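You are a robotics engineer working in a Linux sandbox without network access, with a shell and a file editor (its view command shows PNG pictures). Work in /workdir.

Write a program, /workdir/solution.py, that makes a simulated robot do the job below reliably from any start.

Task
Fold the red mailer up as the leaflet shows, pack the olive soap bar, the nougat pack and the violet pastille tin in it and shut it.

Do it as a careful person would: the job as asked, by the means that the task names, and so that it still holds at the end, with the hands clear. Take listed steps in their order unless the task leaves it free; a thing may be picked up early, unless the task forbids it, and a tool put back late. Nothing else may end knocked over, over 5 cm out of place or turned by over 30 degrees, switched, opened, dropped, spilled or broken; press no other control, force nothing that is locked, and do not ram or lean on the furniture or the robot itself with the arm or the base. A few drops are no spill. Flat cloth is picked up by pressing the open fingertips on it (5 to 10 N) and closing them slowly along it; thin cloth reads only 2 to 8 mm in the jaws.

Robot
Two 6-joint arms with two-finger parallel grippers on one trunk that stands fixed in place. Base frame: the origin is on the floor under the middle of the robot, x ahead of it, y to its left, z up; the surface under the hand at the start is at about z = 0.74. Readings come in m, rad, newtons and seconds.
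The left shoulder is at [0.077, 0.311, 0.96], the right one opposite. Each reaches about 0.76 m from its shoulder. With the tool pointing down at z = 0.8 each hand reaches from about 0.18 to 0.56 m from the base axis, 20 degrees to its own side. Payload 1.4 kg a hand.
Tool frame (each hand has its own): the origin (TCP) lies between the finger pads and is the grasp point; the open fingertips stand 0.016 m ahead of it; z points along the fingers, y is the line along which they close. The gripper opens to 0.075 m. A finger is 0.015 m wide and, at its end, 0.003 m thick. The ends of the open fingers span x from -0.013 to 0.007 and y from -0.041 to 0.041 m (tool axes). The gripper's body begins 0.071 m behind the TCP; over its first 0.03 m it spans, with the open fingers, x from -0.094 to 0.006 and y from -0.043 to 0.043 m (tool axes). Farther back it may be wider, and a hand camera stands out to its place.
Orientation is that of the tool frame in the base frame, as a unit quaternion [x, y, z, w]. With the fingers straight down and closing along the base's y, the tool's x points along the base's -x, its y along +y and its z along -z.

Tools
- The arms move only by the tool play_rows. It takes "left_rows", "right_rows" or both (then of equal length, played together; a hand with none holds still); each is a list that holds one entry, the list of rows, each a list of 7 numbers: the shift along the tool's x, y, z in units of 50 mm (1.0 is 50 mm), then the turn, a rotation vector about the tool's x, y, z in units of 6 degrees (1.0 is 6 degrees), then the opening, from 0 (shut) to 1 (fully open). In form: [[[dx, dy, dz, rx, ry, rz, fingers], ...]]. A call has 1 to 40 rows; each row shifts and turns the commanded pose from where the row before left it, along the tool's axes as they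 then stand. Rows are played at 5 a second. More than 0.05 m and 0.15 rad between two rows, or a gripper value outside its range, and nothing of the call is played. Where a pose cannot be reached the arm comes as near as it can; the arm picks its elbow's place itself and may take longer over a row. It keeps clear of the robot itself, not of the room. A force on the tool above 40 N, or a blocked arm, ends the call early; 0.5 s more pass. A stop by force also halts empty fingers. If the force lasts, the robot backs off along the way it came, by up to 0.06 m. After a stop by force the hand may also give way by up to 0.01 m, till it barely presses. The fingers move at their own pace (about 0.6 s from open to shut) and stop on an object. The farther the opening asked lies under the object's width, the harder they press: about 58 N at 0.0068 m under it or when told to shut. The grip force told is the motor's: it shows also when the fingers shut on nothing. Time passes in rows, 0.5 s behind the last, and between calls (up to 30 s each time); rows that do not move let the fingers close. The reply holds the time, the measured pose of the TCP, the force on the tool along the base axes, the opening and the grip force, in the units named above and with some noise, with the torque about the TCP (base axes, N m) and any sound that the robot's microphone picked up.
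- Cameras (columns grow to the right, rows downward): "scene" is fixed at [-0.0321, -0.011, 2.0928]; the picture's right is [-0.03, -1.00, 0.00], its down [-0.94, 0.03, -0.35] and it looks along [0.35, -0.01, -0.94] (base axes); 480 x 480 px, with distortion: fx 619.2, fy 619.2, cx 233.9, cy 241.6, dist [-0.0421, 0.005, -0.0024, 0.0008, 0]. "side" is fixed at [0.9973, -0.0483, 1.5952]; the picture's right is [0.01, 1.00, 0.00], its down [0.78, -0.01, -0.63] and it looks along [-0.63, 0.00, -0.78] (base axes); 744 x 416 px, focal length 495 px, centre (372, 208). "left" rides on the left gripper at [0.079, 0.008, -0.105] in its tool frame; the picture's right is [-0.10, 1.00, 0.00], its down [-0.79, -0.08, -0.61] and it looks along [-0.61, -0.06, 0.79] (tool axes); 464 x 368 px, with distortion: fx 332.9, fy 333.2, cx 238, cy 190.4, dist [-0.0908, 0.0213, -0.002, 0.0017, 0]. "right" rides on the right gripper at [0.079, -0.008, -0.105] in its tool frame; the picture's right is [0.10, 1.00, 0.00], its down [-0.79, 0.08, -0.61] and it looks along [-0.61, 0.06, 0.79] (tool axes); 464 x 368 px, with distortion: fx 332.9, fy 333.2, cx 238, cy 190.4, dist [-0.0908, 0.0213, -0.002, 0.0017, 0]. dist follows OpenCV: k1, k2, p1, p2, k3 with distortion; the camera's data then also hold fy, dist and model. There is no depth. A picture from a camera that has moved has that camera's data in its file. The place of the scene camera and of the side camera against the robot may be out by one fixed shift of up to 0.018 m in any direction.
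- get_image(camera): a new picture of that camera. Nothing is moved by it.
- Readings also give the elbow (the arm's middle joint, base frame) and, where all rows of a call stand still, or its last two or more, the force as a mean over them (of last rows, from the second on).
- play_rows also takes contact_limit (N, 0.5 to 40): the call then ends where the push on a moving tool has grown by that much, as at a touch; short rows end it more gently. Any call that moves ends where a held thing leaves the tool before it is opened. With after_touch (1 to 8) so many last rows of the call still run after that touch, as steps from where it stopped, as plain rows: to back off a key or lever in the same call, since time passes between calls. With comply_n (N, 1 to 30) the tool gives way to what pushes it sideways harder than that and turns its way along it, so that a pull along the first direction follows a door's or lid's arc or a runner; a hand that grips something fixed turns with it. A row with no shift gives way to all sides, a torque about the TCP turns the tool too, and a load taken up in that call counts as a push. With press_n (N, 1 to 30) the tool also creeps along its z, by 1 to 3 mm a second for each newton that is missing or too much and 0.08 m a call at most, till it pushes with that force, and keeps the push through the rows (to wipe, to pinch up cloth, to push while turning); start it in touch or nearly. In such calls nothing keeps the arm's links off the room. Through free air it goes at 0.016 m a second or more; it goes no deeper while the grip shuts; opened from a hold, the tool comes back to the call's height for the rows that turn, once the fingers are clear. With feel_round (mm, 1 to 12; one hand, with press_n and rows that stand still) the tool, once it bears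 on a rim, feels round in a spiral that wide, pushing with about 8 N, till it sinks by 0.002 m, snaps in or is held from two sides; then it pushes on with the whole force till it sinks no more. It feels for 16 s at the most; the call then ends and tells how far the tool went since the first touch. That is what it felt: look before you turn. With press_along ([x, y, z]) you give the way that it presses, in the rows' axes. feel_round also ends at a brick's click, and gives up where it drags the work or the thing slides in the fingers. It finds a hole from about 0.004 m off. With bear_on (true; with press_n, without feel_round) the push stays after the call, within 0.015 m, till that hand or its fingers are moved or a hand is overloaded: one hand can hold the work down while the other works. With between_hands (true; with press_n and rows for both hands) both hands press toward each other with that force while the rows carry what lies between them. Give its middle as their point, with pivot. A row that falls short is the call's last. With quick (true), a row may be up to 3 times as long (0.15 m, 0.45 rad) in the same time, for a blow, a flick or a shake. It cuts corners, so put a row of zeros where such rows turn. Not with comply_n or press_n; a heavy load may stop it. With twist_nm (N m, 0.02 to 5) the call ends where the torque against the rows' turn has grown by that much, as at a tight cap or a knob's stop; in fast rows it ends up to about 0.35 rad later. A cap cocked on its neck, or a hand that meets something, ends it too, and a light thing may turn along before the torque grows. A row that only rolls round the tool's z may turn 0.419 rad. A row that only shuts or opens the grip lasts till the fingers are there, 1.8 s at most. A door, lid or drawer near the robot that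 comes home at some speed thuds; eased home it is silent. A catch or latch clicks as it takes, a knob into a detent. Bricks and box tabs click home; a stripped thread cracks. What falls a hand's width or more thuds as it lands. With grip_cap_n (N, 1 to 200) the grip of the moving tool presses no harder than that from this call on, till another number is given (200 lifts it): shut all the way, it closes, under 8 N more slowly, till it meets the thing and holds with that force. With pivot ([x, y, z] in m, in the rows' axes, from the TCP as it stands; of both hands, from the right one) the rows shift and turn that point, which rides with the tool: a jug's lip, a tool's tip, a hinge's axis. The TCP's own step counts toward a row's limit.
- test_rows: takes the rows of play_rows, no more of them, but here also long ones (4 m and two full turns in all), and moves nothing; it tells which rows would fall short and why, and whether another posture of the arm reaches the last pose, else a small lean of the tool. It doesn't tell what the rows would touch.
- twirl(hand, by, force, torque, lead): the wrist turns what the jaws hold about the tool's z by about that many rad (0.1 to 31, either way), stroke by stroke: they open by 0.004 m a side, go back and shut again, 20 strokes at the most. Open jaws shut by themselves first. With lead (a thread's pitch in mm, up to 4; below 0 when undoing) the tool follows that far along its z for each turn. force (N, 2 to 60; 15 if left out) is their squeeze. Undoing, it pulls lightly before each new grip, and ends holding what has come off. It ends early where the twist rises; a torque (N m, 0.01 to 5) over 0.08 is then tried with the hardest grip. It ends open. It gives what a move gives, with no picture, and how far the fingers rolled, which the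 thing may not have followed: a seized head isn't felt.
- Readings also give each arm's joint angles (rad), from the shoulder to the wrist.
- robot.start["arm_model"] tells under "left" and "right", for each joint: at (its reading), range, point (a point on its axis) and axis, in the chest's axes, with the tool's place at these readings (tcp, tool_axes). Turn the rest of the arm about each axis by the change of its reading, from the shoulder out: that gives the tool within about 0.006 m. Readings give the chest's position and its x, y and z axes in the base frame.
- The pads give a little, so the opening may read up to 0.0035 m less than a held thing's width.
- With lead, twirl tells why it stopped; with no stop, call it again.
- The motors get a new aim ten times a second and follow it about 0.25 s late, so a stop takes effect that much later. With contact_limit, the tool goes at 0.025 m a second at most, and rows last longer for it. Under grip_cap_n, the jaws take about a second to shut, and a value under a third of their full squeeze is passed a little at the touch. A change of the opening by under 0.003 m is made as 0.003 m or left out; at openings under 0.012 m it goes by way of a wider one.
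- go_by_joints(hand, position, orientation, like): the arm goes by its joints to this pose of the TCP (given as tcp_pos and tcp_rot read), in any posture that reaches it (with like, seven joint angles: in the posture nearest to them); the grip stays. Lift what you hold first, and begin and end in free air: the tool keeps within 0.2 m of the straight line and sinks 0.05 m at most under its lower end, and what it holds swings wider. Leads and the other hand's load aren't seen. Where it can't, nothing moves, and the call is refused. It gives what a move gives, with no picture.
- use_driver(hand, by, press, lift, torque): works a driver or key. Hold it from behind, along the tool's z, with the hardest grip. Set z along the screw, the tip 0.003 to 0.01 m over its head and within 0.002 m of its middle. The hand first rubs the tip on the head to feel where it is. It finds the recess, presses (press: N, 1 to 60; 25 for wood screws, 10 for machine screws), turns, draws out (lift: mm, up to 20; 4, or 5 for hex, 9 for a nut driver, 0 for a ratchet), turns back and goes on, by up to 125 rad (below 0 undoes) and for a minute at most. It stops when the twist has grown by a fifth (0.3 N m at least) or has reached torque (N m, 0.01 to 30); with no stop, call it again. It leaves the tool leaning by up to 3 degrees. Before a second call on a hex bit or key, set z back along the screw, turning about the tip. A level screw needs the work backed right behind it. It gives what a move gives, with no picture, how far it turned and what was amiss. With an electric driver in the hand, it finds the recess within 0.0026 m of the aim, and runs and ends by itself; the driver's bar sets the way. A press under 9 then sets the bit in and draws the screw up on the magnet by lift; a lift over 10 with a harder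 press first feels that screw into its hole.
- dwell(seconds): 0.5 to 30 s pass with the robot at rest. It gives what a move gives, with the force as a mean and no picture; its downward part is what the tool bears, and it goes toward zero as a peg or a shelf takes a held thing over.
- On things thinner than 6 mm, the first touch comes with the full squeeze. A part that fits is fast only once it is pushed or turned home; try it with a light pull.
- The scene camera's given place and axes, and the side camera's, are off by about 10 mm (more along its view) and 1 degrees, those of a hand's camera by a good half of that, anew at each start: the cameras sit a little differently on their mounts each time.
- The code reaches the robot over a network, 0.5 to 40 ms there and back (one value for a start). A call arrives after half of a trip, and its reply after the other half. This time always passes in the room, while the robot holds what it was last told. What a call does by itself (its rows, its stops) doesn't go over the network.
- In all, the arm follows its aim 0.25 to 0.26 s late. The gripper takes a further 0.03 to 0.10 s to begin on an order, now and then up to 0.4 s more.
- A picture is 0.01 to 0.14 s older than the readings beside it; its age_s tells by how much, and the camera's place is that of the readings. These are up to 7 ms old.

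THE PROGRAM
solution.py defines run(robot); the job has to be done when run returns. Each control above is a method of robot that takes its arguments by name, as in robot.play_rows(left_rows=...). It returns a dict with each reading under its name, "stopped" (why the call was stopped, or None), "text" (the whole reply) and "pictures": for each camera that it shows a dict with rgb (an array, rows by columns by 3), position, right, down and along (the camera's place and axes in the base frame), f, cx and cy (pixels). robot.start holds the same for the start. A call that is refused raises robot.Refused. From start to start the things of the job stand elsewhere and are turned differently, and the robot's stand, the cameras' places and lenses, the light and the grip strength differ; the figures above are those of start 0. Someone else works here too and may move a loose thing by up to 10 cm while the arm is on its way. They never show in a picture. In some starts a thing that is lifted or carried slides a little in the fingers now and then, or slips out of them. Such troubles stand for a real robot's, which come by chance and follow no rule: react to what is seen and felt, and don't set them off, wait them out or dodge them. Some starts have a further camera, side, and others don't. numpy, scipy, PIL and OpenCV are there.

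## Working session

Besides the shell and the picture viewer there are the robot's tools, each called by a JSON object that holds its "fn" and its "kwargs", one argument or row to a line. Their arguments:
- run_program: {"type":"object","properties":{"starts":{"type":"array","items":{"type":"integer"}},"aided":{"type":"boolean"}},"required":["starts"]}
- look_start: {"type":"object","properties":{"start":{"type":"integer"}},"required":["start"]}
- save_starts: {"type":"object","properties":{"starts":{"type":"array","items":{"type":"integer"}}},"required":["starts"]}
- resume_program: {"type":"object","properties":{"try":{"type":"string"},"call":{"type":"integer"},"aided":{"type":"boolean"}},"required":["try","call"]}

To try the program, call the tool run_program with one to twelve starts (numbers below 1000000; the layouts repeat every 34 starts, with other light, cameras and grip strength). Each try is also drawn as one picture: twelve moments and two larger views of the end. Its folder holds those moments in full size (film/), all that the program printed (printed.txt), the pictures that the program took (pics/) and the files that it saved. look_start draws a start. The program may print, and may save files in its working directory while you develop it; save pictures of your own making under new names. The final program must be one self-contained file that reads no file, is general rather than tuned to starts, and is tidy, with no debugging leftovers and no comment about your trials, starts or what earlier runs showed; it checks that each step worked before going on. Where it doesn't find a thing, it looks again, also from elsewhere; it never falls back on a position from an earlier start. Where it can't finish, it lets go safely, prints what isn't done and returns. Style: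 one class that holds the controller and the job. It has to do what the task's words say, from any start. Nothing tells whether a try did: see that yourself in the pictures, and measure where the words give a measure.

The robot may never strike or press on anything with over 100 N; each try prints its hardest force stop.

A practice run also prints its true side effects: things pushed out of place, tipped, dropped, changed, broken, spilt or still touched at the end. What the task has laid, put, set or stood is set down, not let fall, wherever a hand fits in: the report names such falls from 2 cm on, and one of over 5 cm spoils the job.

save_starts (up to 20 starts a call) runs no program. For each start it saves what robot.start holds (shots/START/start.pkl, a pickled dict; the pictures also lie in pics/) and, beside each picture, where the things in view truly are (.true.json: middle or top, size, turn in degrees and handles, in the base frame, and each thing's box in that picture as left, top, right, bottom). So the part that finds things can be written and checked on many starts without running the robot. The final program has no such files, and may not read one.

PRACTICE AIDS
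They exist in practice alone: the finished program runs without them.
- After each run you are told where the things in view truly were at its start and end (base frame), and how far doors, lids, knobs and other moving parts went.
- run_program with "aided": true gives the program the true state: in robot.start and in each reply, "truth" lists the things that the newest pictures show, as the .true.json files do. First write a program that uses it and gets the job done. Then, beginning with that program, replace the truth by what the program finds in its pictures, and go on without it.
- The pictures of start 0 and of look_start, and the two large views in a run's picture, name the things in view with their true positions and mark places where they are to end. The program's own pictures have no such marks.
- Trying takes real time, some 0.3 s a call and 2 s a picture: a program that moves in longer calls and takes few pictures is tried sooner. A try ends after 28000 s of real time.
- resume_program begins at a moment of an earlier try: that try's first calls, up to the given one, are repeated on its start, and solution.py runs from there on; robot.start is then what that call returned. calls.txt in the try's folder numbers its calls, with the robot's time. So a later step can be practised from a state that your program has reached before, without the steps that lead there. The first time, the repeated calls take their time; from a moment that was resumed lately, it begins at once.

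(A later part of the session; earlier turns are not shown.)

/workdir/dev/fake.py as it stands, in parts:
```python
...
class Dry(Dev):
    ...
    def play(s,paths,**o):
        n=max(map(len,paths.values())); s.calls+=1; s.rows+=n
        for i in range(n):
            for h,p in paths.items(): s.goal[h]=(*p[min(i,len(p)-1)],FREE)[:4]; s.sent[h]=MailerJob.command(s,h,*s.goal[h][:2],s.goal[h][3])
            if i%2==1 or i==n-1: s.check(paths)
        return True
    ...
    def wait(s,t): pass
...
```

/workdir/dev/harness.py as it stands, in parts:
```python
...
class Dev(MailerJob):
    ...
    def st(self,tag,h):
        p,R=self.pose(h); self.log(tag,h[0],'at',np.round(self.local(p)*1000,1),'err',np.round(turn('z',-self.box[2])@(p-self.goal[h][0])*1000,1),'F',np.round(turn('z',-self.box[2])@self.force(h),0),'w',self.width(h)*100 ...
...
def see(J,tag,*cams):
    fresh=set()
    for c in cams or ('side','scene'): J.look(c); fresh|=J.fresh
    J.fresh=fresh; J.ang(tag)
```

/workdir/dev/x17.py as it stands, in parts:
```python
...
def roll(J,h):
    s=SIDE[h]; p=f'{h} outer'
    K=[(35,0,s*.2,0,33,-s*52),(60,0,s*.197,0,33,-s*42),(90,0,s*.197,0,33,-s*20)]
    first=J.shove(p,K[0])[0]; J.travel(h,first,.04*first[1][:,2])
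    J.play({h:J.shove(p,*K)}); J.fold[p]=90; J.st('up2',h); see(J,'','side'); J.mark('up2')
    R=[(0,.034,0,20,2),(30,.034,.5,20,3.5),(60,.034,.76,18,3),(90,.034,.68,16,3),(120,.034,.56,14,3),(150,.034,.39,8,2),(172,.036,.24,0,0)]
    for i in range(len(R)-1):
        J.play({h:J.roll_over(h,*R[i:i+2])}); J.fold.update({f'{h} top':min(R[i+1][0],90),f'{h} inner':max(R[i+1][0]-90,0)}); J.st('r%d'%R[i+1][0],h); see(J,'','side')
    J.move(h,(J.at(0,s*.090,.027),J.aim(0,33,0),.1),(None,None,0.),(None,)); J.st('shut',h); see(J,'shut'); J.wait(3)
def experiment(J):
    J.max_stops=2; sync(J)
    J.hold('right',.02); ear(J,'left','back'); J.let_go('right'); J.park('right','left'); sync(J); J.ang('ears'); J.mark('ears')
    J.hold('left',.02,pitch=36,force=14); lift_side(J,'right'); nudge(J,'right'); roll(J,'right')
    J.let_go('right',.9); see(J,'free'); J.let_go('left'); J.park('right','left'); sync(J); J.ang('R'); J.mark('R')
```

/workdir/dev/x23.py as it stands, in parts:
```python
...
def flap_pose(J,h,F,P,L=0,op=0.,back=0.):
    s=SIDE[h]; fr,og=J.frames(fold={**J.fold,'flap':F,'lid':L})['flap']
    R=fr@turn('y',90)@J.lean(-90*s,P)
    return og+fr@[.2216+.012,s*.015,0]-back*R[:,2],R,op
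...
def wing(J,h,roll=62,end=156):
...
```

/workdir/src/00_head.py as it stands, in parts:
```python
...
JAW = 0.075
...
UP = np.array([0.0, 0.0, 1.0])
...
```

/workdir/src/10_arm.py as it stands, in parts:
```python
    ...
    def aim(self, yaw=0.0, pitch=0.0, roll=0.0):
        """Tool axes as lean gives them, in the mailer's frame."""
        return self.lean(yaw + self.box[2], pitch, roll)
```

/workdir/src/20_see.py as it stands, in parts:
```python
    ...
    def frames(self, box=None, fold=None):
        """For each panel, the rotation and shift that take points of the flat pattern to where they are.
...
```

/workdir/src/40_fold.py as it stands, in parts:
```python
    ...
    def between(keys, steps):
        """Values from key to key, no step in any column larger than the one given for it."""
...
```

```bash
cd /workdir; cat dev/x23.py dev/harness.py dev/mk.py
```

```text
def press(J,h,b=None):
    s=SIDE[h]; R=J.aim(0,33,0); b=s*.09 if b is None else b
    J.travel(h,(J.at(0,b,.082),R,0.),-.02*UP); J.settle(h); J.move(h,(J.at(0,b,.069),),(None,None,None,-16*UP),step=.005); J.wait(.5); J.st('press',h)
    J.shift(h,.05*UP); see(J,'','side')
def flap_pose(J,h,F,P,L=0,op=0.,back=0.):
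    s=SIDE[h]; fr,og=J.frames(fold={**J.fold,'flap':F,'lid':L})['flap']
    R=fr@turn('y',90)@J.lean(-90*s,P)
    return og+fr@[.2216+.012,s*.015,0]-back*R[:,2],R,op
def flap(J,h,P=36,top=78):
    s=SIDE[h]; A=turn('z',J.box[2])[:,0]; L=J.fold['lid']
    first=flap_pose(J,h,0,P,L,op=.5); J.travel(h,first,.07*first[1][:,2]); J.settle(h,.002); J.st('at',h); see(J,'','side')
    J.grip(h,0.); J.st('pinch',h); J.move(h,(None,None,None,-7*UP))
    K=[(0,0,7),(20,2.5,7),(45,1.5,6),(top,.5,4)]
    for i in range(3):
        J.play({h:[(*flap_pose(J,h,F,P,L),f*A-d*UP) for F,f,d in J.between(K[i:i+2],[5,1,2])]}); J.fold['flap']=K[i+1][0]; J.st('F%d'%K[i+1][0],h); see(J,'','side')
    def upper(F,tau,d,w,down):
        fr,og=J.frames(fold={**J.fold,'flap':F,'lid':L+1})['flap']; R=J.aim(-90*s,P,s*tau)
        return og+fr@[.2216+d,s*.015,-.002]-w/2*s*R[:,1],R,w/JAW,-down*UP
    K=[(top,top,.012,.012,1),(top,top,.036,.014,2),(90,74,.038,.03,4),(110,68,.038,.036,4.5),(134,66,.038,.04,4)]; steps=[5,5,.008,.008,2]
    J.play({h:[upper(*K[0])]*2})
    for i in range(4):
        J.play({h:[upper(*k) for k in J.between(K[i:i+2],steps)]}); J.fold['flap']=K[i+1][0]; J.st('F%d'%K[i+1][0],h); see(J,'','side')
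    J.wait(8); see(J,'','side'); J.fold['flap']=76
    J.play({h:[upper(*k) for k in J.between([K[-1],(100,66,.038,.04,0),(66,66,.04,.04,0),(66,66,.085,.04,0)],steps)]}); J.st('out',h); see(J,'flap','side')
def wing(J,h,roll=62,end=156):
    s=SIDE[h]; p=f'{h} wing'; a=.175; yaws=(0,0,16,38)
    K=[(-25,a,s*.128,s*yaws[0],0,-s*roll),(35,a,s*.13,s*yaws[1],0,-s*roll),(90,a,s*.124,s*yaws[2],0,-s*roll),(end,a,s*.124,s*yaws[3],0,-s*roll)]
    first=J.shove(p,K[0])[0]; out=J.aim(*K[0][3:])[:,2]
    J.travel(h,first,.05*out); J.settle(h,.002); J.st('at',h); n=J.crease(p,10)[0][:,2]
    path=J.shove(p,*K[:2]); J.play({h:[(*q,f*n) for q,f in zip(path,np.interp(np.arange(len(path)),[4,len(path)-1],[0,6]))]}); J.st('W35',h); see(J,'','side')
    for f in (9,12):
        if (J.goal[h][0]-J.pose(h)[0])@n<0: break
        J.move(h,(None,None,None,f*n)); J.st('more',h); see(J,'','side')
    for i in (1,2):
        path=J.shove(p,*K[i:i+2]); J.play({h:[(*q,2*J.crease(p,w)[0][:,2]) for q,w in zip(path,np.linspace(K[i][0],K[i+1][0],len(path)))]}); J.fold[p]=K[i+1][0]; J.st('W%d'%K[i+1][0],h); see(J,'','side')
    J.wait(8)
    J.fold[p]=86; J.play({h:J.shove(p,K[3],(80,*K[2][1:]))}); J.shift(h,-.08*J.goal[h][1][:,2]); see(J,'wing','side')
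def astride(J,h,L,e,gap,w,tau,fwd=0,down=0,shut=False,P=36):
    s=SIDE[h]; fr,og=J.frames(fold={**J.fold,'lid':L})['lid']; R=J.aim(-90*s,P,s*tau); Y=s*R[:,1]
    p=og+fr@[.2216-e,s*.012,-CARD/2-gap]-w/2*Y
    return p,R,0. if shut else w/JAW,fwd*fr[:,2]+down*fr@[-1,0,0]
PACK={'olive soap bar':(.046,0,.051,0,33,18,10),'violet pastille tin':(.05,-.019,-.025,0,20,0,10),'nougat pack':(.032,.032,-.021,90,18,22,6.5)}
def pack(J,h,name):
    s=SIDE[h]; w,a,b,yaw,pitch,roll,cap=PACK[name]; t=J.T[name]; c=np.array(t['centre']); c[2]=TABLE+.004+.01*np.sin(np.radians(pitch))
    yaws=[t['yaw']+90+180*k for k in range(-2,3)] if 'tin' not in name else [-20*s]
    py=max(yaws,key=lambda y:J.motor_joints(h,c,J.lean(y,pitch))[1]); R=J.lean(py,pitch); c=c+.003*R[:,0]*[1,1,0]; op=min(1,(w+.026)/JAW)
    J.travel(h,(c+.025*UP,R,op),-.03*UP); J.settle(h); J.move(h,(c,),step=.01); J.grip(h,0.,grip_cap_n=cap); J.shift(h,.06*UP)
    T=turn('z',J.box[2])@(turn('y',-roll) if yaw else turn('x',roll*np.sign(b))); R=T@J.lean(-s*yaw,pitch); p=J.at(a,b,c[2]-TABLE+CARD+.002+w/2*abs(np.sin(np.radians(roll))))+.003*R[:,0]*[1,1,0]
    down=-T[:,2]*[.6,.6,0]-UP
    J.travel(h,(p-.085*down,R,0.),-.02*UP); J.settle(h); J.move(h,(p-.01*down,),step=.012); J.move(h,(p,None,None,-2*UP),step=.005); J.st('down',h); see(J,'','side')
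    J.move(h,(None,None,(w+.007)/JAW,FREE),(None,)); J.move(h,(p-.1*down,),step=.012); J.grip(h,.5,grip_cap_n=200); J.park(h); sync(J); J.log(J.local(np.array(J.T[name]['centre'])),J.T[name]['yaw']-J.box[2],J.T[name]['tilt'])

def tuck(J,h,L,F,tau,d,down,fwd,P=36):
    s=SIDE[h]; fr=J.frames(fold={**J.fold,'lid':L,'flap':F}); R=J.aim(-90*s,P,s*tau); Y=s*R[:,1]
    p=fr['flap'][1]+fr['flap'][0]@[.2216+d,s*.012,-.002]; n=fr['lid'][0][:,2]; w=min(.056,((p-fr['lid'][1])@n+.002)/(-Y@n)+max(0,115-F)*.0006)
    return p+w/2*Y,R,w/JAW,-down*UP-fwd*turn('z',J.box[2])[:,0]
def shut(J,h):
    def go(tag,f,*keys,steps):
        J.play({h:[f(J,h,*k) for k in J.between(keys,steps)]}); J.fold['lid']=keys[-1][0]; J.st(tag,h); see(J,'','side')
    L=J.fold['lid']; F0=J.fold['flap']
    K=[(L,F0,2,.04,0,0),(2,95,2,.04,4,0),(2,112,2,.039,4,0),(2,128,2,.038,3,0)]
    p=tuck(J,h,*K[0]); J.travel(h,(p[0]+.012*UP,*p[1:3]),-.01*UP); J.settle(h,.002); J.move(h,p,step=.008)
    for i in range(len(K)-1): J.fold['flap']=K[i+1][1]; go('F%d'%K[i+1][1],tuck,*K[i:i+2],steps=[4,5,5,.005,2,2])
    J.mark('astride')
    K=[K[-1],(4,128,2,.038,5,.5),(20,127,5,.038,4,1),(40,125,15,.037,3,1),(56,123,27,.035,2,.5),(66,121,33,.033,2,0)]
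    for i in range(len(K)-1): go('L%d'%K[i+1][0],tuck,*K[i:i+2],steps=[4,5,5,.005,2,2])
    K=[(66,.034,0,.037,32,1.5,0),(70,.034,0,.045,14,2,0),(76,.034,0,.065,5,2.5,0),(90,.034,0,.07,0,6,0)]
    for i in range(3): go('L%d'%K[i+1][0],astride,*K[i:i+2],steps=[4,.008,.004,.008,5,2,3])
    J.wait(10); J.shift(h,.06*UP); see(J,'off','side'); J.wait(10); J.park(h); sync(J); J.ang('shut')
def experiment(J):
    J.max_stops=2; flap(J,'left'); sync(J); J.mark('F'); shut(J,'left')


# ======================= dev harness =======================
import pickle, time, os, traceback
def f3(a): return '['+' '.join('%.4g'%(round(float(x),4)) for x in np.ravel(a))+']'
ABBR={'front wall':'front','back wall':'back','tuck flap':'flap','lid':'lid'}
for _s in SIDE:
    for _a,_b in (('front ear','front ear'),('back ear','back ear'),('outer wall','outer'),('wall top','top'),('inner wall','inner'),('lid wing','wing')): ABBR[_s+' '+_a]=_s+' '+_b
SHORT={n:(''.join(w[0] for w in n.split()).upper() if ' ' in n else n) for n in PANELS}
class Counting:
    def __init__(s,robot,job,n0): s.r=robot; s.n=n0; s.start=robot.start; s.job=job
    def __getattr__(s,k):
        f=getattr(s.r,k)
        if k=='Refused': return f
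        def g(**kw):
            s.n+=1; return f(**kw)
        return g
class Dev(MailerJob):
    def __init__(self,robot,state=None):
        self.logf=open('log.txt','w'); self.T={}; self.fresh=set(); self.states={}; self.views=[]; self.recs=[]
        super().__init__(Counting(robot,self,0))
        if state:
            self.__dict__.update(state['d']); self.robot.n=state['n']; self.goal={h:(*g,FREE)[:4] for h,g in self.goal.items()}
        self.take(robot.start)
    def log(self,*a):
        self.logf.write('#%d '%self.robot.n+' '.join(f3(x) if isinstance(x,(np.ndarray,list)) else '%.4g'%x if isinstance(x,float) else str(x) for x in a)+'\n'); self.logf.flush()
    def take(self,r):
        open('texts.txt','a').write('#%d %s\n%s\n'%(self.robot.n,[k for k in r if not k.startswith(('left','right'))],r.get('text','')[:1500]))
        k=len(self.sounds); super().take(r); self.fresh=set()
        for t in r.get('truth') or []:
            n=t['name'].replace('red mailer ',''); n=ABBR.get(n,n); self.T[n]=t; self.fresh.add(n)
        if 'left_tcp_pos' in r: self.recs.append((self.robot.n,{h:(self.inverse(h,*self.sent[h])[0],self.read_joints(h),self.force(h),np.array(r[h+'_torque'])) for h in SIDE}))
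        for s in self.sounds[k:]: self.log('   SOUND',s)
        if r.get('stopped') or 'out of reach' in r['text']:
            self.log('   STOP',(r.get('stopped') or '')[:110],re.findall(r'(\w+) hand out of reach.*?\((row.*?)\)',r['text']).__str__()); self.stops=getattr(self,'stops',0)+1
            if self.stops>getattr(self,'max_stops',1): raise Unfinished('dev: stopped')
        return r
    def command(self,hand,tip,axes,force):
        j,m=self.motor_joints(hand,tip,axes)
        if m<0 and self.robot.n!=getattr(self,'_un',0): self._un=self.robot.n; self.log('   UNREACH',hand,tip,m,j)
        return super().command(hand,tip,axes,FREE if hasattr(self,'dry') else force)
    def look(self,name):
        v=super().look(name); self.views.append(dict(n=self.robot.n,name=name,pic={k:v[k] for k in v if k not in('light','red_green','green_blue','red','wood')},box=self.box.copy(),fold=dict(self.fold),T=dict(self.T),fresh=set(self.fresh),poses={h:(self.read_joints(h),self.pose(h),self.width(h)) for h in SIDE})); return v
    def mark(self,tag):
        self.states[tag]=pickle.loads(pickle.dumps(dict(n=self.robot.n,d={k:v for k,v in self.__dict__.items() if k not in('robot','logf','states','views','recs','reading','rim')})))
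        pickle.dump(self.states,open('states.pkl','wb')); self.log('MARK',tag)
    def save(self): pickle.dump(self.views,open('views.pkl','wb')); pickle.dump(self.recs,open('recs.pkl','wb'))
    def local(self,p): return turn('z',-self.box[2])@(p-self.at(0,0,0))
    def st(self,tag,h):
        p,R=self.pose(h); self.log(tag,h[0],'at',np.round(self.local(p)*1000,1),'err',np.round(turn('z',-self.box[2])@(p-self.goal[h][0])*1000,1),'F',np.round(turn('z',-self.box[2])@self.force(h),0),'w',self.width(h)*1000)
    def true_box(self):
        m=self.T['red mailer']; return np.array([*m['centre'][:2],wrap(m['yaw']+90)])
    def ang(self,tag=''):
        if 'red mailer' not in self.T: return
        m=self.T['red mailer']
        self.log('  =',tag,'M',m['centre'],wrap(m['yaw']+90),'t%g'%m['tilt']+('' if 'red mailer' in self.fresh else '?'),' '.join(SHORT[k]+'=%.0f'%t['now']+('' if k in self.fresh else '?') for k,t in sorted(self.T.items()) if k in SHORT and abs(t['now'])>1.5 and not(tag=='' and abs(t['now']-self.__dict__.setdefault('shown',{}).get(k,999))<1.5) and self.__dict__.setdefault('shown',{}).update({k:t['now']}) is None))
def sync(J,folds=True):
    if hasattr(J,'dry'): return
    fresh=set()
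    for c in ('side','scene'): J.look(c); fresh|=J.fresh
    J.box=J.true_box(); J.fresh=fresh
    J.clutter=np.array([np.array(t['centre'])+turn('z',t.get('yaw',0))@(np.array(t['size'])*u) for n,t in J.T.items() if n not in PANELS and 'mailer' not in n and 'size' in t and 'centre' in t and len(t['size'])==3 for u in itertools.product((-.5,0,.5),repeat=3)])
    for k in J.fold:
        if folds and k in J.T and k!='floor': J.fold[k]=J.T[k]['now']
def run(robot):
    J=Dev(robot,STATE)
    try: experiment(J)
    except Unfinished as e: J.log('UNFINISHED',e)
    except Exception: J.log(traceback.format_exc()[-700:])
    J.save()
def see(J,tag,*cams):
    fresh=set()
    for c in cams or ('side','scene'): J.look(c); fresh|=J.fresh
    J.fresh=fresh; J.ang(tag)
#!/usr/bin/env python3
# mk.py EXP [RUN TAG]  -> solution.py = src + harness + dev/EXP.py, with the state marked TAG in RUN embedded
import sys,glob,pickle,base64,os
os.chdir('/workdir')
src=''.join(open(f).read() for f in sorted(glob.glob('src/*.py')))
if sys.argv[1]!='final':
    st='None'
    if len(sys.argv)>2:
        run=sorted(glob.glob('runs/*'+sys.argv[2]+'*'))[-1]; s=pickle.load(open(run+'/states.pkl','rb'))[sys.argv[3]]
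        st='pickle.loads(__import__("base64").b64decode(%r))'%base64.b64encode(pickle.dumps(s)); print('resume',os.path.basename(run),'call',s['n'])
    src+=open('dev/harness.py').read()+'STATE='+st+'\n'+open('dev/'+sys.argv[1]+'.py').read()
open('solution.py','w').write(src); compile(src,'solution.py','exec')
```

```bash
cd /workdir; cat src/20_see.py src/30_cal.py; ls runs | tail -8; dev/lg 062 | sed -E 's/ (LBE|LFE|RBE|RFE|RI|RO|RT|LO|LT|LI)=[0-9]+\??//g' | head -60
```

```text
    # ------------------------------------------------------------------ the mailer's model

    @staticmethod
    def rim_points():
        """For each panel, points along its outline with the way out of the panel at each."""
        rim = {}
        for name, (_, _, _, outline) in PANELS.items():
            sense = np.sign(cv2.contourArea(outline[:, :2].astype('f'), oriented=True))
            points, ways = [], []
            for a, b in zip(outline, np.roll(outline, -1, axis=0)):
                length = np.linalg.norm(b - a)
                count = max(1, int(length / 0.004) - 1)
                points += [a + (b - a) * (i + 1) / (count + 1) for i in range(count)]
                ways += [sense * np.cross(b - a, [0, 0, 1]) / length] * count
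            rim[name] = (np.array(points), np.array(ways))
        return rim

    def frames(self, box=None, fold=None):
        """For each panel, the rotation and shift that take points of the flat pattern to where they are.

        The floor's own angle is its tilt about the back crease."""
        box = self.box if box is None else box
        fold = fold or self.fold
        frames = {}
        for name, (parent, way, crease, _) in PANELS.items():
            if parent is None:
                axes, origin = turn('z', box[2]), np.array([box[0], box[1], TABLE + CARD / 2])
            else:
                axes, origin = frames[parent]
            bend = turn([way[1], -way[0], 0], fold[name])
            frames[name] = (axes @ bend, origin + axes @ (crease * (way - bend @ way)))
        return frames

    def at(self, a, b, z):
        """A place of the mailer's frame in the base frame."""
        return np.array([self.box[0], self.box[1], TABLE]) + turn('z', self.box[2]) @ [a, b, z]

    # ------------------------------------------------------------------ pictures

    @staticmethod
    def stated_pose(picture):
        u, _, v = np.linalg.svd(np.array([picture['right'], picture['down'], picture['along']]).T)
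        return np.array(picture['position']), u @ v

    def view(self, name, picture):
        """A picture with its camera's true pose and its colours as log ratios, which shade hardly changes."""
        light = cv2.GaussianBlur(picture['rgb'].astype('f'), (0, 0), 0.6) + 4
        red_green, green_blue = np.log(light[..., 0] / light[..., 1]), np.log(light[..., 1] / light[..., 2])
        view = dict(picture, name=name, light=light, red_green=red_green, green_blue=green_blue,
                    red=(red_green > 0.56) & (red_green - green_blue > 0.3) & (green_blue > -0.2),
                    wood=(red_green > 0.08) & (red_green < 0.5) & (green_blue > np.maximum(0.24, red_green - 0.03)),
                    joints=self.read_joints(name) if name in SIDE else None)
        self.place_camera(view)
        return view

    def place_camera(self, view):
        name = view['name']
        tip, tool = self.true_pose(name, view['joints']) if name in SIDE else (np.zeros(3), np.eye(3))
        view['place'], view['axes'] = tip + tool @ self.mount[name][0], tool @ self.mount[name][1]

    def look(self, name):
        return self.view(name, self.take(self.robot.get_image(camera=name))['pictures'][name])

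    @staticmethod
    def project(view, points, pose=None):
        """Pixels of points; those behind the camera or far to its side come out well off the picture."""
        place, axes = pose or (view['place'], view['axes'])
        seen = (points - place) @ axes
        depth = np.maximum(seen[..., 2], 0.005)
        x, y = np.clip(seen[..., 0] / depth, -5, 5), np.clip(seen[..., 1] / depth, -5, 5)
        k1, k2, p1, p2, k3 = view.get('dist', np.zeros(5))
        r2 = np.minimum(x * x + y * y, 1.5)
        radial = 1 + r2 * (k1 + r2 * (k2 + r2 * k3))
        x, y = x * radial + 2 * p1 * x * y + p2 * (r2 + 2 * x * x), y * radial + p1 * (r2 + 2 * y * y) + 2 * p2 * x * y
        return np.stack([view['f'] * x + view['cx'], view.get('fy', view['f']) * y + view['cy']], axis=-1)

    @staticmethod
    def sample(image, pixels):
        return map_coordinates(image.astype('f', copy=False), [pixels[..., 1], pixels[..., 0]], order=1)

    def from_above(self, view, image, xs, ys, height=0.0):
        """An image of the view laid out on a level plane, rows along x and columns along y."""
        x, y = np.meshgrid(xs, ys, indexing='ij')
        return self.sample(image, self.project(view, np.stack([x, y, np.full_like(x, TABLE + height)], axis=-1)))

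    def silhouette(self, view, frames):
        mask = np.zeros(view['red'].shape, 'u1')
        for name, (axes, origin) in frames.items():
            pixels = self.project(view, self.rim[name][0] @ axes.T + origin)
            cv2.fillPoly(mask, [np.round(pixels * 8).astype('i')], 1, shift=3)
            cv2.fillPoly(mask, [np.round(self.project(view, PANELS[name][3] @ axes.T + origin) * 8).astype('i')], 1,
                         shift=3)
        return mask

    def edges(self, view, frames, reach):
        """Matches the model's outline with the nearest places, within reach pixels, where red gives way to table.

        Gives each match's panel, its point in the flat pattern, the pixel found and the edge's normal there."""
        names, flat, points, out = [], [], [], []
        for index, (name, (axes, origin)) in enumerate(frames.items()):
            rim, ways = self.rim[name]
            face = rim + [0, 0, np.sign((view['place'] - origin) @ axes[:, 2]) * CARD / 2]
            names.append(np.full(len(rim), index))
            flat.append(face)
            points.append(face @ axes.T + origin)
            out.append(np.stack([ways @ axes.T, np.cross(ways, [0, 0, 1]) @ axes.T], axis=1))
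        names, flat, points, out = map(np.concatenate, (names, flat, points, out))
        pixels = self.project(view, points)
        across, along = (self.project(view, points + 0.001 * out[:, i]) - pixels for i in (0, 1))
        normal = along[:, ::-1] * [1, -1] / (np.linalg.norm(along, axis=1)[:, None] + 1e-9)
        normal *= np.sign((normal * across).sum(axis=1))[:, None]
        mask = self.silhouette(view, frames)
        keep = ((pixels > 3) & (pixels < np.array(mask.shape[::-1]) - 4)).all(axis=1)
        keep &= (self.sample(mask, pixels + 3 * normal) < 0.3) & (self.sample(mask, pixels - 3 * normal) > 0.7)
        names, flat, pixels, normal = names[keep], flat[keep], pixels[keep], normal[keep]
        steps = np.arange(-reach - 4, reach + 4.1, 0.5)
        ray = pixels[:, None] + steps[None, :, None] * normal[:, None]
        shade, red, wood = (self.sample(view[key], ray) for key in ('red_green', 'red', 'wood'))
        drop = shade[:, 6:-10] - shade[:, 10:-6]
        score = drop * (red[:, 3:-13] > 0.5) * (np.maximum(wood[:, 12:-4], wood[:, 16:]) > 0.5)
        steps = steps[8:-8]
        best = np.clip((score * (1 - 0.3 * np.abs(steps) / reach)).argmax(axis=1), 1, len(steps) - 2)
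        each = np.arange(len(best))
        low, peak, high = (drop[each, best + i] for i in (-1, 0, 1))
        distance = steps[best] + 0.5 * np.clip((low - high) / np.minimum(2 * (low - 2 * peak + high), -1e-6), -1, 1)
        good = score[each, best] > 0.15
        return names[good], flat[good], (pixels + distance[:, None] * normal)[good], normal[good]

    def misfit(self, view, frames, matches, pose=None):
        """How many pixels each matched point of the model lies from its edge."""
        names, flat, pixels, normal = matches
        axes, origin = (np.array(part)[names] for part in zip(*frames.values()))
        points = np.einsum('nij,nj->ni', axes, flat) + origin
        return ((self.project(view, points, pose) - pixels) * normal).sum(axis=1)

    def find_blank(self, views):
        """Place and heading of the flat blank from scratch, and the share of it that shows red there."""
        cell, half = 0.004, 70
        xs, ys = np.arange(-0.1, 1.1, cell), np.arange(-0.8, 0.8, cell)
        evidence = np.mean([self.from_above(view, view['red'].astype('f') - view['wood'], xs, ys, CARD)
                            for view in views], axis=0).astype('f')
        best = (-np.inf, None)
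        for heading in range(-180, 180, 4):
            shape = np.zeros((2 * half + 1,) * 2, 'u1')
            for _, _, _, outline in PANELS.values():
                corners = (outline @ turn('z', heading).T)[:, 1::-1] / cell + half
                cv2.fillPoly(shape, [np.round(corners).astype('i')], 1)
            pattern = 2 * shape.astype('f') - cv2.dilate(shape, np.ones((13, 13), 'u1'))
            _, score, _, (j, i) = cv2.minMaxLoc(cv2.matchTemplate(evidence, pattern, cv2.TM_CCORR))
            if score > best[0]:
                best = (score, np.array([xs[i + half], ys[j + half], heading]),
                        evidence[i:i + 2 * half + 1, j:j + 2 * half + 1][shape > 0].mean())
        return best[1:]

    def fit_camera(self, view, reaches, slack):
        """Moves a view's camera, by about slack (m, rad), till the model fits; gives the fit's information matrix."""
        frames = self.frames()
        start = (view['place'], view['axes'])
        slack = np.repeat(slack, 3)
        change = np.zeros(6)

        def moved(change):
            return start[0] + change[:3], spin(change[3:]) @ start[1]

        for reach in reaches:
            matches = self.edges(view, frames, reach)
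            noise = reach / 5
            change = least_squares(
                lambda x: np.r_[self.robust(self.misfit(view, frames, matches, moved(x)) / noise), x / slack],
                change, x_scale=slack).x
            view['place'], view['axes'] = moved(change)
        error = self.misfit(view, frames, matches)
        slope = np.array([self.misfit(view, frames, matches, moved(change + 1e-6 * unit)) - error
                          for unit in np.eye(6)]) / 1e-6
        close = np.abs(error) < 1
        view['matched'], view['missed'] = close.sum(), (~close).sum()
        return slope[:, close] @ slope[:, close].T / 0.7 ** 2

    @staticmethod
    def robust(error):
        """Residuals whose squares grow only slowly for outliers."""
        return np.sign(error) * np.sqrt(np.log1p(error ** 2))

    # ------------------------------------------------------------------ calibrating on the flat blank

    @staticmethod
    def lean(yaw=0.0, pitch=0.0, roll=0.0):
        """Tool axes: at zero the fingers point down and close along y, with the camera toward the robot.

        Roll tips the pads so that the fingers point to the left; pitch points them away from the camera."""
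        return turn('z', yaw) @ turn('x', roll) @ turn('y', -pitch) @ TOOL_DOWN

    def viewpoints(self, hand, count):
        """Poses as unlike each other as may be from which a hand's camera sees much of the blank."""
        s = SIDE[hand]
        place, axes = self.mount[hand]
        rim = np.vstack([self.rim[name][0] @ frame.T + origin for name, (frame, origin) in self.frames().items()
                         if name not in ('floor', 'back', 'lid')])
        choices = []
        for yaw, (tilt, way), distance, a in itertools.product(
                range(-150, 61, 30), [(0, 0), (35, 0), (35, -50), (35, -100), (55, -100), (35, 60)],
                (0.22, 0.27, 0.32), (-0.02, 0.08)):
            tool = turn([np.sin(np.radians(s * way)), -np.cos(np.radians(way)), 0], tilt) @ self.lean(s * yaw)
            gaze = tool @ [-0.42, 0, 0.91]
            camera = self.at(a, 0, 0) - distance * gaze
            tip = camera - tool @ place
            joints, room = self.motor_joints(hand, tip, tool)
            seen = (rim - camera) @ tool @ axes
            x, y = seen[:, :2].T / np.maximum(seen[:, 2], 1e-3)
            shown = ((np.abs(x) < 0.65) & (y > -0.55) & (y < np.where(np.abs(x) < 0.2, 0.3, -0.05))).mean()
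            if (room > 0.15 and gaze[2] < -0.6 and shown > 0.4 and tip[2] > TABLE + 0.09 and camera[0] > 0.22
                    and camera[2] > TABLE + 0.13 and 0.27 < tip[0] < 0.54 and s * tip[1] > -0.22):
                choices.append((shown, joints, (tip, tool, 1.0)))
        chosen = [max(choices, key=lambda choice: choice[0])] if choices else []
        while 0 < len(chosen) < min(count, len(choices)):
            chosen.append(max(choices, key=lambda choice: choice[0] * min(
                np.linalg.norm((choice[1] - other[1]) * [1, 1, 1, 2, 2, 1]) for other in chosen)))
        route = chosen[:1]
        while len(route) < len(chosen):
            route.append(min((choice for choice in chosen if not any(choice is done for done in route)),
                             key=lambda choice: np.abs(choice[1] - route[-1][1]).max()))
        return [choice[2] for choice in route]

    def fingertips(self, views):
        """Pixels of the two open fingertips, where the pictures of one hand show them against colour."""
        colour = np.max([view['light'][..., 0] - view['light'][..., 2] for view in views], axis=0)
        grey = (colour < 0.45 * np.median(colour[:150])).astype('u1')
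        found = []
        for y in (-0.039, 0.039):
            point = np.array([0.0045, y, 0.0])
            column, line = self.project(views[0], point, self.mount[views[0]['name']]).astype(int)
            window = cv2.morphologyEx(grey[line - 40:line + 50, column - 35:column + 35], cv2.MORPH_OPEN,
                                      np.ones((3, 3), 'u1'))
            lines, columns = np.nonzero(window)
            if len(lines) > 100 and lines.min() > 2:
                found.append((point, np.array([columns[lines < lines.min() + 2].mean() + column - 35,
                                               lines.min() - 0.5 + line - 40])))
        return found

    def solve_calibration(self, shots, stated, tips):
        """Joint offsets, camera mounts and the blank's pose that best explain what the hands' cameras saw.

        A shot is a view, its camera's pose in the blank's frame and the whitener of that pose's error."""
        guess = self.box.copy()
        arm = np.r_[np.radians([0.6, 0.6, 0.6, 4, 1.5, 2.5]), [0.005] * 3, [0.007] * 3, [0.003] * 3, [0.008] * 2]
        slack = np.r_[arm, arm, 0.03, 0.03, 3]

        def apply(x):
            for hand, part in zip(SIDE, x[:-3].reshape(2, -1)):
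                self.offset[hand] = part[:6]
                self.mount[hand] = (stated[hand][0] + part[6:9], spin(part[9:12]) @ stated[hand][1])
                # The readings are about right straight ahead of the shoulder, whatever the joints' offsets.
                ahead = np.array([0.35, 0.3 * SIDE[hand], 0.85])
                tilt = spin([*part[15:], 0])
                tip = self.forward(hand, self.inverse(hand, ahead, TOOL_DOWN)[0] + part[:6])[0]
                self.base[hand] = (ahead + part[12:15] - tilt @ tip, tilt)
            self.box = guess + x[-3:]

        def errors(x):
            apply(x)
            heading, found = turn('z', self.box[2]), []
            for view, (place, axes), whitener in shots:
                self.place_camera(view)
                found.append(whitener @ np.r_[heading.T @ (view['place'] - self.at(0, 0, 0)) - place,
                                              spin_of(heading.T @ view['axes'] @ axes.T)])
            for view, point, pixel in tips:
                found.append((self.project(view, point, self.mount[view['name']]) - pixel) / 1.5)
            return np.concatenate(found)

        x = least_squares(lambda x: np.r_[errors(x), x / slack], np.zeros(len(slack)), x_scale=slack).x
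        x = least_squares(lambda x: np.r_[3 * self.robust(errors(x) / 3), x / slack], x, x_scale=slack).x
        misfit = np.sqrt(np.mean(errors(x) ** 2))
        for hand in SIDE:
            self.goal[hand] = (*self.true_pose(hand, self.inverse(hand, *self.sent[hand])[0]), *self.goal[hand][2:])
        return misfit

    def shot(self, view, rough):
        """A hand's view of the blank with the camera's pose against it, or None where too little of it shows."""
        if rough:
            seen, _ = self.find_blank([view])
            if abs(wrap(seen[2] - self.box[2])) < 15:
                back = turn('z', self.box[2] - seen[2])
                view['place'] = self.at(0, 0, 0) + back @ (view['place'] - [seen[0], seen[1], TABLE])
                view['axes'] = back @ view['axes']
        information = self.fit_camera(view, (30, 20, 12, 6, 3, 3), (0.015, 0.06))
        if view['matched'] < 60 or view['missed'] > 0.25 * view['matched']:
            return None
        heading = turn('z', self.box[2])
        both = np.kron(np.eye(2), heading)
        spread = both.T @ np.linalg.inv(information + np.eye(6)) @ both + np.diag([0.0007] * 3 + [0.002] * 3) ** 2
        return (view, (heading.T @ (view['place'] - self.at(0, 0, 0)), heading.T @ view['axes']),
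                np.linalg.cholesky(np.linalg.inv(spread)).T)

    def calibrate(self):
        """Finds the blank, and on its known outline the true pose of both arms and of every camera."""
        stated = dict(self.mount)
        self.park(*SIDE)
        fixed = [self.look(name) for name in self.fixed]
        self.box, _ = self.find_blank(fixed)
        shots, tips = [], []
        for hand in SIDE:
            views = []
            for pose in self.viewpoints(hand, 6):
                self.travel(hand, pose)
                views.append(self.look(hand))
                shot = self.shot(views[-1], rough=not any(done[0]['name'] == hand for done in shots))
                if shot:
                    shots.append(shot)
                    self.solve_calibration(shots, stated, tips)
            tips += [(views[0], *tip) for tip in self.fingertips(views)]
            self.park(hand)
        misfit = self.solve_calibration(shots, stated, tips)
        for view in fixed:
            self.fit_camera(view, (20, 12, 6, 3, 3), (0.012, 0.015))
            self.mount[view['name']] = (view['place'], view['axes'])
        return misfit, shots, tips

055_start6
056_start6
057_start6
058_start6
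059_start6
060_start6
061_start6
062_start6
```

```bash
cd /workdir; cat dev/lg; cat runs/062_start6/log.txt | sed -E 's/ (LBE|LFE|RBE|RFE|RI|RO|RT|LO|LT|LI)=[0-9]+\??//g' | head -40; cat runs/059_start6/log.txt | sed -E 's/ (LBE|LFE|RBE|RFE|RI|RO|RT|LO|LT|LI)=[0-9]+\??//g' | head -40; python3 - <<'E'
import pickle
s=pickle.load(open('/workdir/shots/6/start.pkl','rb'))
print(s.keys())
E
ls shots/6 start0 start0/pics
```

```text
#!/bin/bash
cd /workdir; for d in $(ls -d runs/$(ls runs | tail -1 | cut -c1-3)*); do [ -n "$1" ] && [[ $d != *"$1" ]] && continue; echo "== $d"; sed 's/\[0\./[./g; s/ 0\./ ./g; s/-0\./-./g; s/  */ /g' $d/log.txt; done
#487 at l at [59.7 13.9 182.3] err [0.2 -1.1 1.3] F [1 -1 0] w 37.5
#488   =  M [0.404 -0.003 0.741] -1 t0 
#489 pinch l at [58.8 14.6 178.2] err [-0.6 -0.4 -2.8] F [2 -0 1] w 2
#491 F20 l at [50.8 18 175.3] err [-4.5 3 -5.2] F [-0 -2 8] w 2
#492   =  M [0.404 -0.003 0.742] 0 t0 flap=16 lid=2
#493 F45 l at [49.7 16.7 173.3] err [-1.2 1.7 -4.5] F [-0 -2 7] w 2
#494   =  M [0.405 -0.003 0.743] 0 t1 flap=43
#495 F78 l at [45.5 15.2 170.4] err [-1.8 0.2 -1.5] F [-3 2 8] w 2
#496   =  M [0.405 -0.003 0.742] -1 t1 flap=75
#498 F78 l at [19.9 16.4 166.2] err [-1.3 1.4 -6.2] F [1 -0 3] w 15.2
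#499   =  M [0.405 -0.003 0.742] -1 t0 back=91 flap=59 lid=12
#500 F90 l at [13.9 15.5 154.8] err [-1.2 0.5 -2.6] F [2 -0 4] w 30
#501   =  M [0.405 -0.003 0.741] -1 t0 
#502 F110 l at [15.2 14.9 152.9] err [1.4 -0.1 10.9] F [-1 1 4] w 35
#503   =  M [0.405 -0.003 0.741] -1 t0 
#504 F134 l at [25 13.9 152.3] err [5.2 -1.1 25.9] F [-2 2 9] w 38.7
#505   =  M [0.405 -0.003 0.741] -1 t0 flap=63 lid=6
#507   =  M [0.405 -0.003 0.741] -1 t0 
#508 out l at [-27.4 14.3 188.2] err [-0.4 -0.7 -0.6] F [1 -0 2] w 41.3
#509   = flap M [0.405 -0.003 0.741] -1 t0 back=91 flap=36 front=90 LW=89 RW=87
#511 MARK F
#515 F95 l at [27.6 13.6 160.7] err [-6.4 1.6 -5.5] F [5 -2 6] w 53
#516   =  M [0.402 -0.003 0.741] 0 t0 lid=26
#517 F112 l at [11.5 15.5 149.2] err [-19.6 3.5 -5.6] F [-1 1 6] w 40.5
#518   =  M [0.405 -0.003 0.741] -1 t0 lid=36
#519 F128 l at [9 15.1 145.1] err [-24.5 3.1 -0.9] F [-4 3 6] w 35
#520   =  M [0.408 -0.004 0.741] -1 t0 lid=40
#520 MARK astride
#521 L4 l at [13.9 19.2 124.4] err [-16.8 7.2 -20.3] F [1 0 4] w 32
#522   =  M [0.411 -0.004 0.741] -1 t0 lid=47
#523 L20 l at [-2.2 19 113.1] err [-12.7 7 -19.2] F [6 -3 2] w 35
#524   =  M [0.388 -0.001 0.741] 8 t0 lid=49
#525 L40 l at [-14.7 16.4 99.9] err [-5.7 4.4 -12.6] F [3 0 2] w 37.7
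#526   =  M [0.387 -0.001 0.741] 8 t0 lid=67 RW=88
#527 L56 l at [-21.7 15.8 87.4] err [-1.3 3.8 -7.3] F [3 -1 2] w 37.7
#528   =  M [0.387 -0.001 0.741] 8 t0 lid=82
#529 L66 l at [-22.1 10.4 84.6] err [3 -1.6 2.2] F [1 1 -0] w 37.7
#530   =  M [0.387 -0.001 0.741] 8 t0 flap=34 lid=86
#531 L70 l at [-37.1 9.9 79.8] err [-1.6 -2.1 -3.4] F [-1 0 2] w 45.5
#532   =  M [0.383 0 0.741] 8 t0 
#505 at l at [48.4 9.3 219.8] err [-0.2 -0.7 1.3] F [-1 1 -1] w 46
#506 F90 l at [22.2 12.7 167] err [-16.5 2.7 -3.2] F [0 0 6] w 49
#507   =  M [0.406 -0.006 0.741] 0 t0 back=91 flap=73 lid=16
#508 F130 l at [21.7 15.5 151.4] err [-18 5.5 5.3] F [-8 4 6] w 34.8
#509   =  M [0.406 -0.006 0.741] 0 t0 flap=114
#510 pinch l at [40.8 11 142] err [-5.1 1 4.1] F [-5 2 3] w 13.5
#511   =  M [0.406 -0.006 0.741] 0 t0 flap=159 lid=4
#514   =  M [0.405 -0.007 0.741] 0 t0 flap=172
dict_keys(['stopped', 'text', 'clock', 'left_tcp_pos', 'left_tcp_rot', 'left_ft_force', 'left_torque', 'left_grip_width', 'left_grip_force', 'left_joint angles', 'left_elbow', 'right_tcp_pos', 'right_tcp_rot', 'right_ft_force', 'right_torque', 'right_grip_width', 'right_grip_force', 'right_joint angles', 'right_elbow', 'chest position', 'chest axes', 'pictures', 'arm_model'])
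shots/6:
pics
start.pkl

start0:
pics

start0/pics:
000_left.json
000_left.png
000_right.json
000_right.png
000_scene.json
000_scene.png
000_side.json
000_side.png
```

```bash
cd /workdir
python3 - <<'E'
s=open('dev/x23.py').read()
i=s.index("    def upper(F,tau"); j=s.index("def wing(")
s=s[:i]+'''    J.wait(3)
    J.play({h:[(*flap_pose(J,h,F,P,L),-d*UP) for F,d in J.between([(top,4),(42,0)],[6,2])]})
    def upper(F,l,tau,d,w,down,back):
        fr,og=J.frames(fold={**J.fold,'flap':F,'lid':L+l})['flap']; R=J.aim(-90*s,P,s*tau)
        p=og+fr@[.2216+d,s*.015,-.002]
        if tau>F+l: p=p+s*R[:,1]*(.058-d)*np.sin(np.radians(tau-F-l))
        return p-w/2*s*R[:,1],R,w/JAW,-down*UP+back*A
    K=[(36,0,42,.012,.014,0,0),(36,0,42,.052,.014,0,0),(40,1,62,.052,.02,1.5,.5),(66,3,76,.053,.02,4,.5),(90,5,72,.052,.02,4,.5),(110,3,68,.048,.02,3.5,1),(134,1,66,.046,.02,3,2)]; steps=[5,5,5,.008,.008,2,2]
    J.play({h:[upper(*K[0])]*2})
    for i in range(len(K)-1):
        J.play({h:[upper(*k) for k in J.between(K[i:i+2],steps)]}); J.fold['flap']=K[i+1][0]; J.st('F%d'%K[i+1][0],h); see(J,'','side')
    J.wait(8); see(J,'','side'); J.fold['flap']=76
    J.play({h:[upper(*k) for k in J.between([K[-1],(100,1,66,.046,.02,0,0),(64,0,66,.048,.02,0,0),(64,0,66,.085,.02,0,0)],steps)]}); J.st('out',h); see(J,'flap','side')
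'''+s[j:]
s=s.replace("K=[(L,F0,2,.04,0,0),(2,95,2,.04,4,0),(2,112,2,.039,4,0),(2,128,2,.038,3,0)]","K=[(L+2,F0,2,.046,0,0),(5,95,2,.046,3.5,0),(3,112,2,.042,3.5,0),(2,128,2,.038,3,0)]")
open('dev/x24.py','w').write(s)
E
python3 dev/mk.py x24 058 RW
```

```text
resume 058_start6 call 483
```

{"fn": "resume_program", "kwargs": {
  "try": "058_start6",
  "call": 483,
  "aided": true
}}

```text
start 6: the program ran to its end; ended at 901 s after 66 calls; force stops 0; side effects: none; picture: runs/063_start6/film.png
truly, at the start (base frame, m): red mailer middle [0.417, -0.08, 0.741], turned -90.0 degrees; olive soap bar middle [0.566, 0.16, 0.748], turned -23.0 degrees; red mailer inside top [0.421, -0.08, 0.743], turned -90.0 degrees; nougat pack middle [0.536, -0.344, 0.748], turned -64.0 degrees; violet pastille tin middle [0.382, 0.238, 0.748], turned -32.0 degrees; red mailer right front ear middle [0.333, -0.194, 0.741], turned to -0.0 degrees (shut 90.0, open 0.0); red mailer front wall middle [0.332, -0.08, 0.741], turned to 0.0 degrees (shut 90.0, open 0.0); red mailer left front ear middle [0.333, 0.034, 0.741], turned to -0.0 degrees (shut 90.0, open 0.0); red mailer right outer wall middle [0.417, -0.205, 0.741], turned to -0.0 degrees (shut 90.0, open 0.0); red mailer right wall top middle [0.417, -0.24, 0.741], turned to 0.0 degrees (shut 90.0, open 0.0); red mailer left wall top middle [0.417, 0.08, 0.741], turned to 0.0 degrees (shut 90.0, open 0.0); red mailer left inner wall middle [0.417, 0.114, 0.741], turned to 0.0 degrees (shut 90.0, open 0.0); red mailer left outer wall middle [0.417, 0.045, 0.741], turned to -0.0 degrees (shut 90.0, open 0.0); red mailer right inner wall middle [0.417, -0.274, 0.741], turned to 0.0 degrees (shut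 90.0, open 0.0); red mailer right back ear middle [0.501, -0.194, 0.741], turned to 0.0 degrees (shut 90.0, open 0.0); red mailer back wall middle [0.503, -0.08, 0.741], turned to -0.0 degrees (shut 90.0, open 0.0)
truly, at the end (base frame, m): red mailer middle [0.402, -0.007, 0.741], turned -89.0 degrees; small tower leg middle [0.299, -0.414, 0.766], turned -90.0 degrees; small tower leg middle [0.305, -0.483, 0.766], turned 90.0 degrees; tower arch middle [0.368, -0.435, 0.762], turned -90.0 degrees; small tower leg middle [0.299, -0.546, 0.766], turned 0.0 degrees; tower arch middle [0.368, -0.52, 0.762], turned -90.0 degrees; tower arch middle [0.42, -0.435, 0.762], turned -90.0 degrees; small tower leg middle [0.299, -0.603, 0.766], turned -90.0 degrees; tower arch middle [0.42, -0.52, 0.762], turned -90.0 degrees; large tower leg middle [0.497, -0.431, 0.773], turned 180.0 degrees; large tower leg middle [0.487, -0.517, 0.773], turned -90.0 degrees; narrow tower shaft middle [0.34, -0.66, 0.761], turned -90.0 degrees; large tower leg middle [0.57, -0.441, 0.773], turned 0.0 degrees; large tower leg middle [0.57, -0.517, 0.773], turned -90.0 degrees; tower base middle [0.5, -0.655, 0.747], turned -90.0 degrees; red mailer right lid wing middle [0.4, -0.09, 0.817], turned to 88.2 degrees (shut 90.0, open 0.0)
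truly, parts that move: red mailer right front ear turns from 90 (shut) to 0 (open) degrees: -0 at the start, -0 to 89.5 on the way, 89.5 at the end; red mailer front wall turns from 90 (shut) to 0 (open) degrees: 0 at the start, 0 to 90.8 on the way, 90.8 at the end; red mailer left front ear turns from 90 (shut) to 0 (open) degrees: -0 at the start, -0 to -0 on the way, -0 at the end; red mailer right outer wall turns from 90 (shut) to 0 (open) degrees: -0 at the start, -0 to 89.6 on the way, 89.6 at the end; red mailer right wall top turns from 90 (shut) to 0 (open) degrees: 0 at the start, 0 to 92.5 on the way, 92.4 at the end; red mailer left wall top turns from 90 (shut) to 0 (open) degrees: 0 at the start, 0 to 93.3 on the way, 93.2 at the end; red mailer left inner wall turns from 90 (shut) to 0 (open) degrees: 0 at the start, 0 to 86.1 on the way, 86.1 at the end; red mailer left outer wall turns from 90 (shut) to 0 (open) degrees: -0 at the start, -0 to 89.6 on the way, 89.6 at the end
```

```bash
cd /workdir; cat > dev/l2 <<'E'
#!/bin/bash
/workdir/dev/lg $1 | sed -E 's/ (LBE|LFE|RBE|RFE|RI|RO|RT|LO|LT|LI)=[0-9]+\??//g'
E
chmod +x dev/l2; dev/l2
```

```text
== runs/063_start6
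#485 at l at [58.6 14.3 180] err [-.9 -.7 -1] F [1 0 -1] w 37.5
#486 = M [.404 -.003 .741] -1 t0 
#487 pinch l at [58.6 14.3 180] err [-.9 -.7 -1] F [2 -0 1] w 2
#489 F20 l at [53 17.3 177] err [-2.4 2.3 -3.4] F [2 -1 8] w 2
#490 = M [.405 -.003 .742] 0 t1 flap=18
#491 F45 l at [48.1 16.7 174.9] err [-2.7 1.7 -3] F [-0 -2 6] w 2
#492 = M [.405 -.003 .742] 0 t1 flap=44
#493 F78 l at [45.2 15 171.2] err [-2.2 0 -.8] F [-1 1 7] w 2
#494 = M [.405 -.003 .742] 0 t0 flap=76
#498 F36 l at [29.1 11.1 208.8] err [2.1 -3.9 -.2] F [1 -0 0] w 14
#499 = M [.406 -.007 .741] 0 t0 flap=41
#500 F40 l at [21.3 15.9 197.5] err [-1.2 .9 -6.4] F [1 0 2] w 20
#501 = M [.406 -.007 .741] 0 t0 
#502 F66 l at [-.3 15.8 171.8] err [-3.7 .8 -10.9] F [0 -0 3] w 20.3
#503 = M [.406 -.007 .741] 0 t0 flap=69 lid=6
#504 F90 l at [-6.8 14.4 158.6] err [-1.6 -.6 -.3] F [-1 0 5] w 20.3
#505 = M [.406 -.007 .741] 0 t0 flap=84 lid=8
#506 F110 l at [1.9 15.8 145.9] err [-2.3 .8 1.3] F [-2 -1 6] w 20.3
#507 = M [.406 -.007 .741] 0 t0 flap=108 lid=4
#508 F134 l at [22 16.3 135.3] err [4 1.3 5.2] F [-3 1 5] w 20.3
#509 = M [.407 -.007 .744] 0 t3 flap=132
#511 = M [.407 -.007 .743] 0 t2 
#512 out l at [-19 11 200.4] err [.4 -4 -.6] F [1 -2 -2] w 20
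#513 = flap M [.407 -.007 .741] 0 t0 back=90 flap=79 front=90 LW=89 RW=87
#515 MARK F
#521 F95 l at [23.5 17.3 154.4] err [-5.1 5.3 -9.8] F [3 -1 2] w 56
#522 = M [.407 -.007 .741] 0 t0 flap=107
#523 F112 l at [24.6 16.8 147.6] err [-8.1 4.8 -6.6] F [-2 0 3] w 43.2
#524 = M [.407 -.007 .741] 0 t0 flap=118
#525 F128 l at [28.2 16.5 143.2] err [-9.6 4.5 -3.8] F [-7 4 2] w 32
#526 = M [.406 -.007 .741] 0 t0 flap=131
#526 MARK astride
#527 L4 l at [23.3 14.8 137.5] err [-11.7 2.8 -8.3] F [1 -0 6] w 32
#528 = M [.406 -.007 .741] 0 t0 back=91 flap=136 lid=8
#529 L20 l at [12.9 14 131.9] err [-1.4 2 -2.2] F [1 1 2] w 35.2
#530 = M [.405 -.007 .742] 0 t0 lid=14
#531 L40 l at [-2.6 13.6 118.7] err [3.5 1.6 3.9] F [2 1 5] w 36.7
#532 = M [.405 -.007 .741] 0 t0 lid=28
#533 L56 l at [-13 13.4 104.1] err [5.1 1.4 6.9] F [1 1 5] w 36.5
#534 = M [.405 -.007 .741] 0 t0 lid=43
#535 L66 l at [-16.9 13 94.4] err [6.4 1 9.4] F [-2 4 5] w 36.7
#536 = M [.405 -.007 .741] 0 t0 lid=51
#537 L70 l at [-24.3 11.5 94.5] err [8.6 -.5 9.3] F [-3 3 4] w 43.7
#538 = M [.405 -.007 .741] 1 t0 flap=121 lid=55
#539 L76 l at [-34.8 10.4 87.8] err [11 -1.6 7] F [3 -1 4] w 65
#540 = M [.404 -.007 .741] 1 t0 flap=88 lid=63
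#541 L90 l at [-43.9 12 70.6] err [7.1 0 4] F [-2 1 7] w 71.2
#542 = M [.403 -.007 .741] 1 t0 flap=66 lid=84 RW=89
#545 = off M [.402 -.007 .741] 1 t0 back=91 flap=66 front=91 LW=89 lid=52 RW=88
#549 = shut M [.402 -.007 .741] 1 t0 back=91? flap=66? front=91? LW=89? lid=52? RW=88
```

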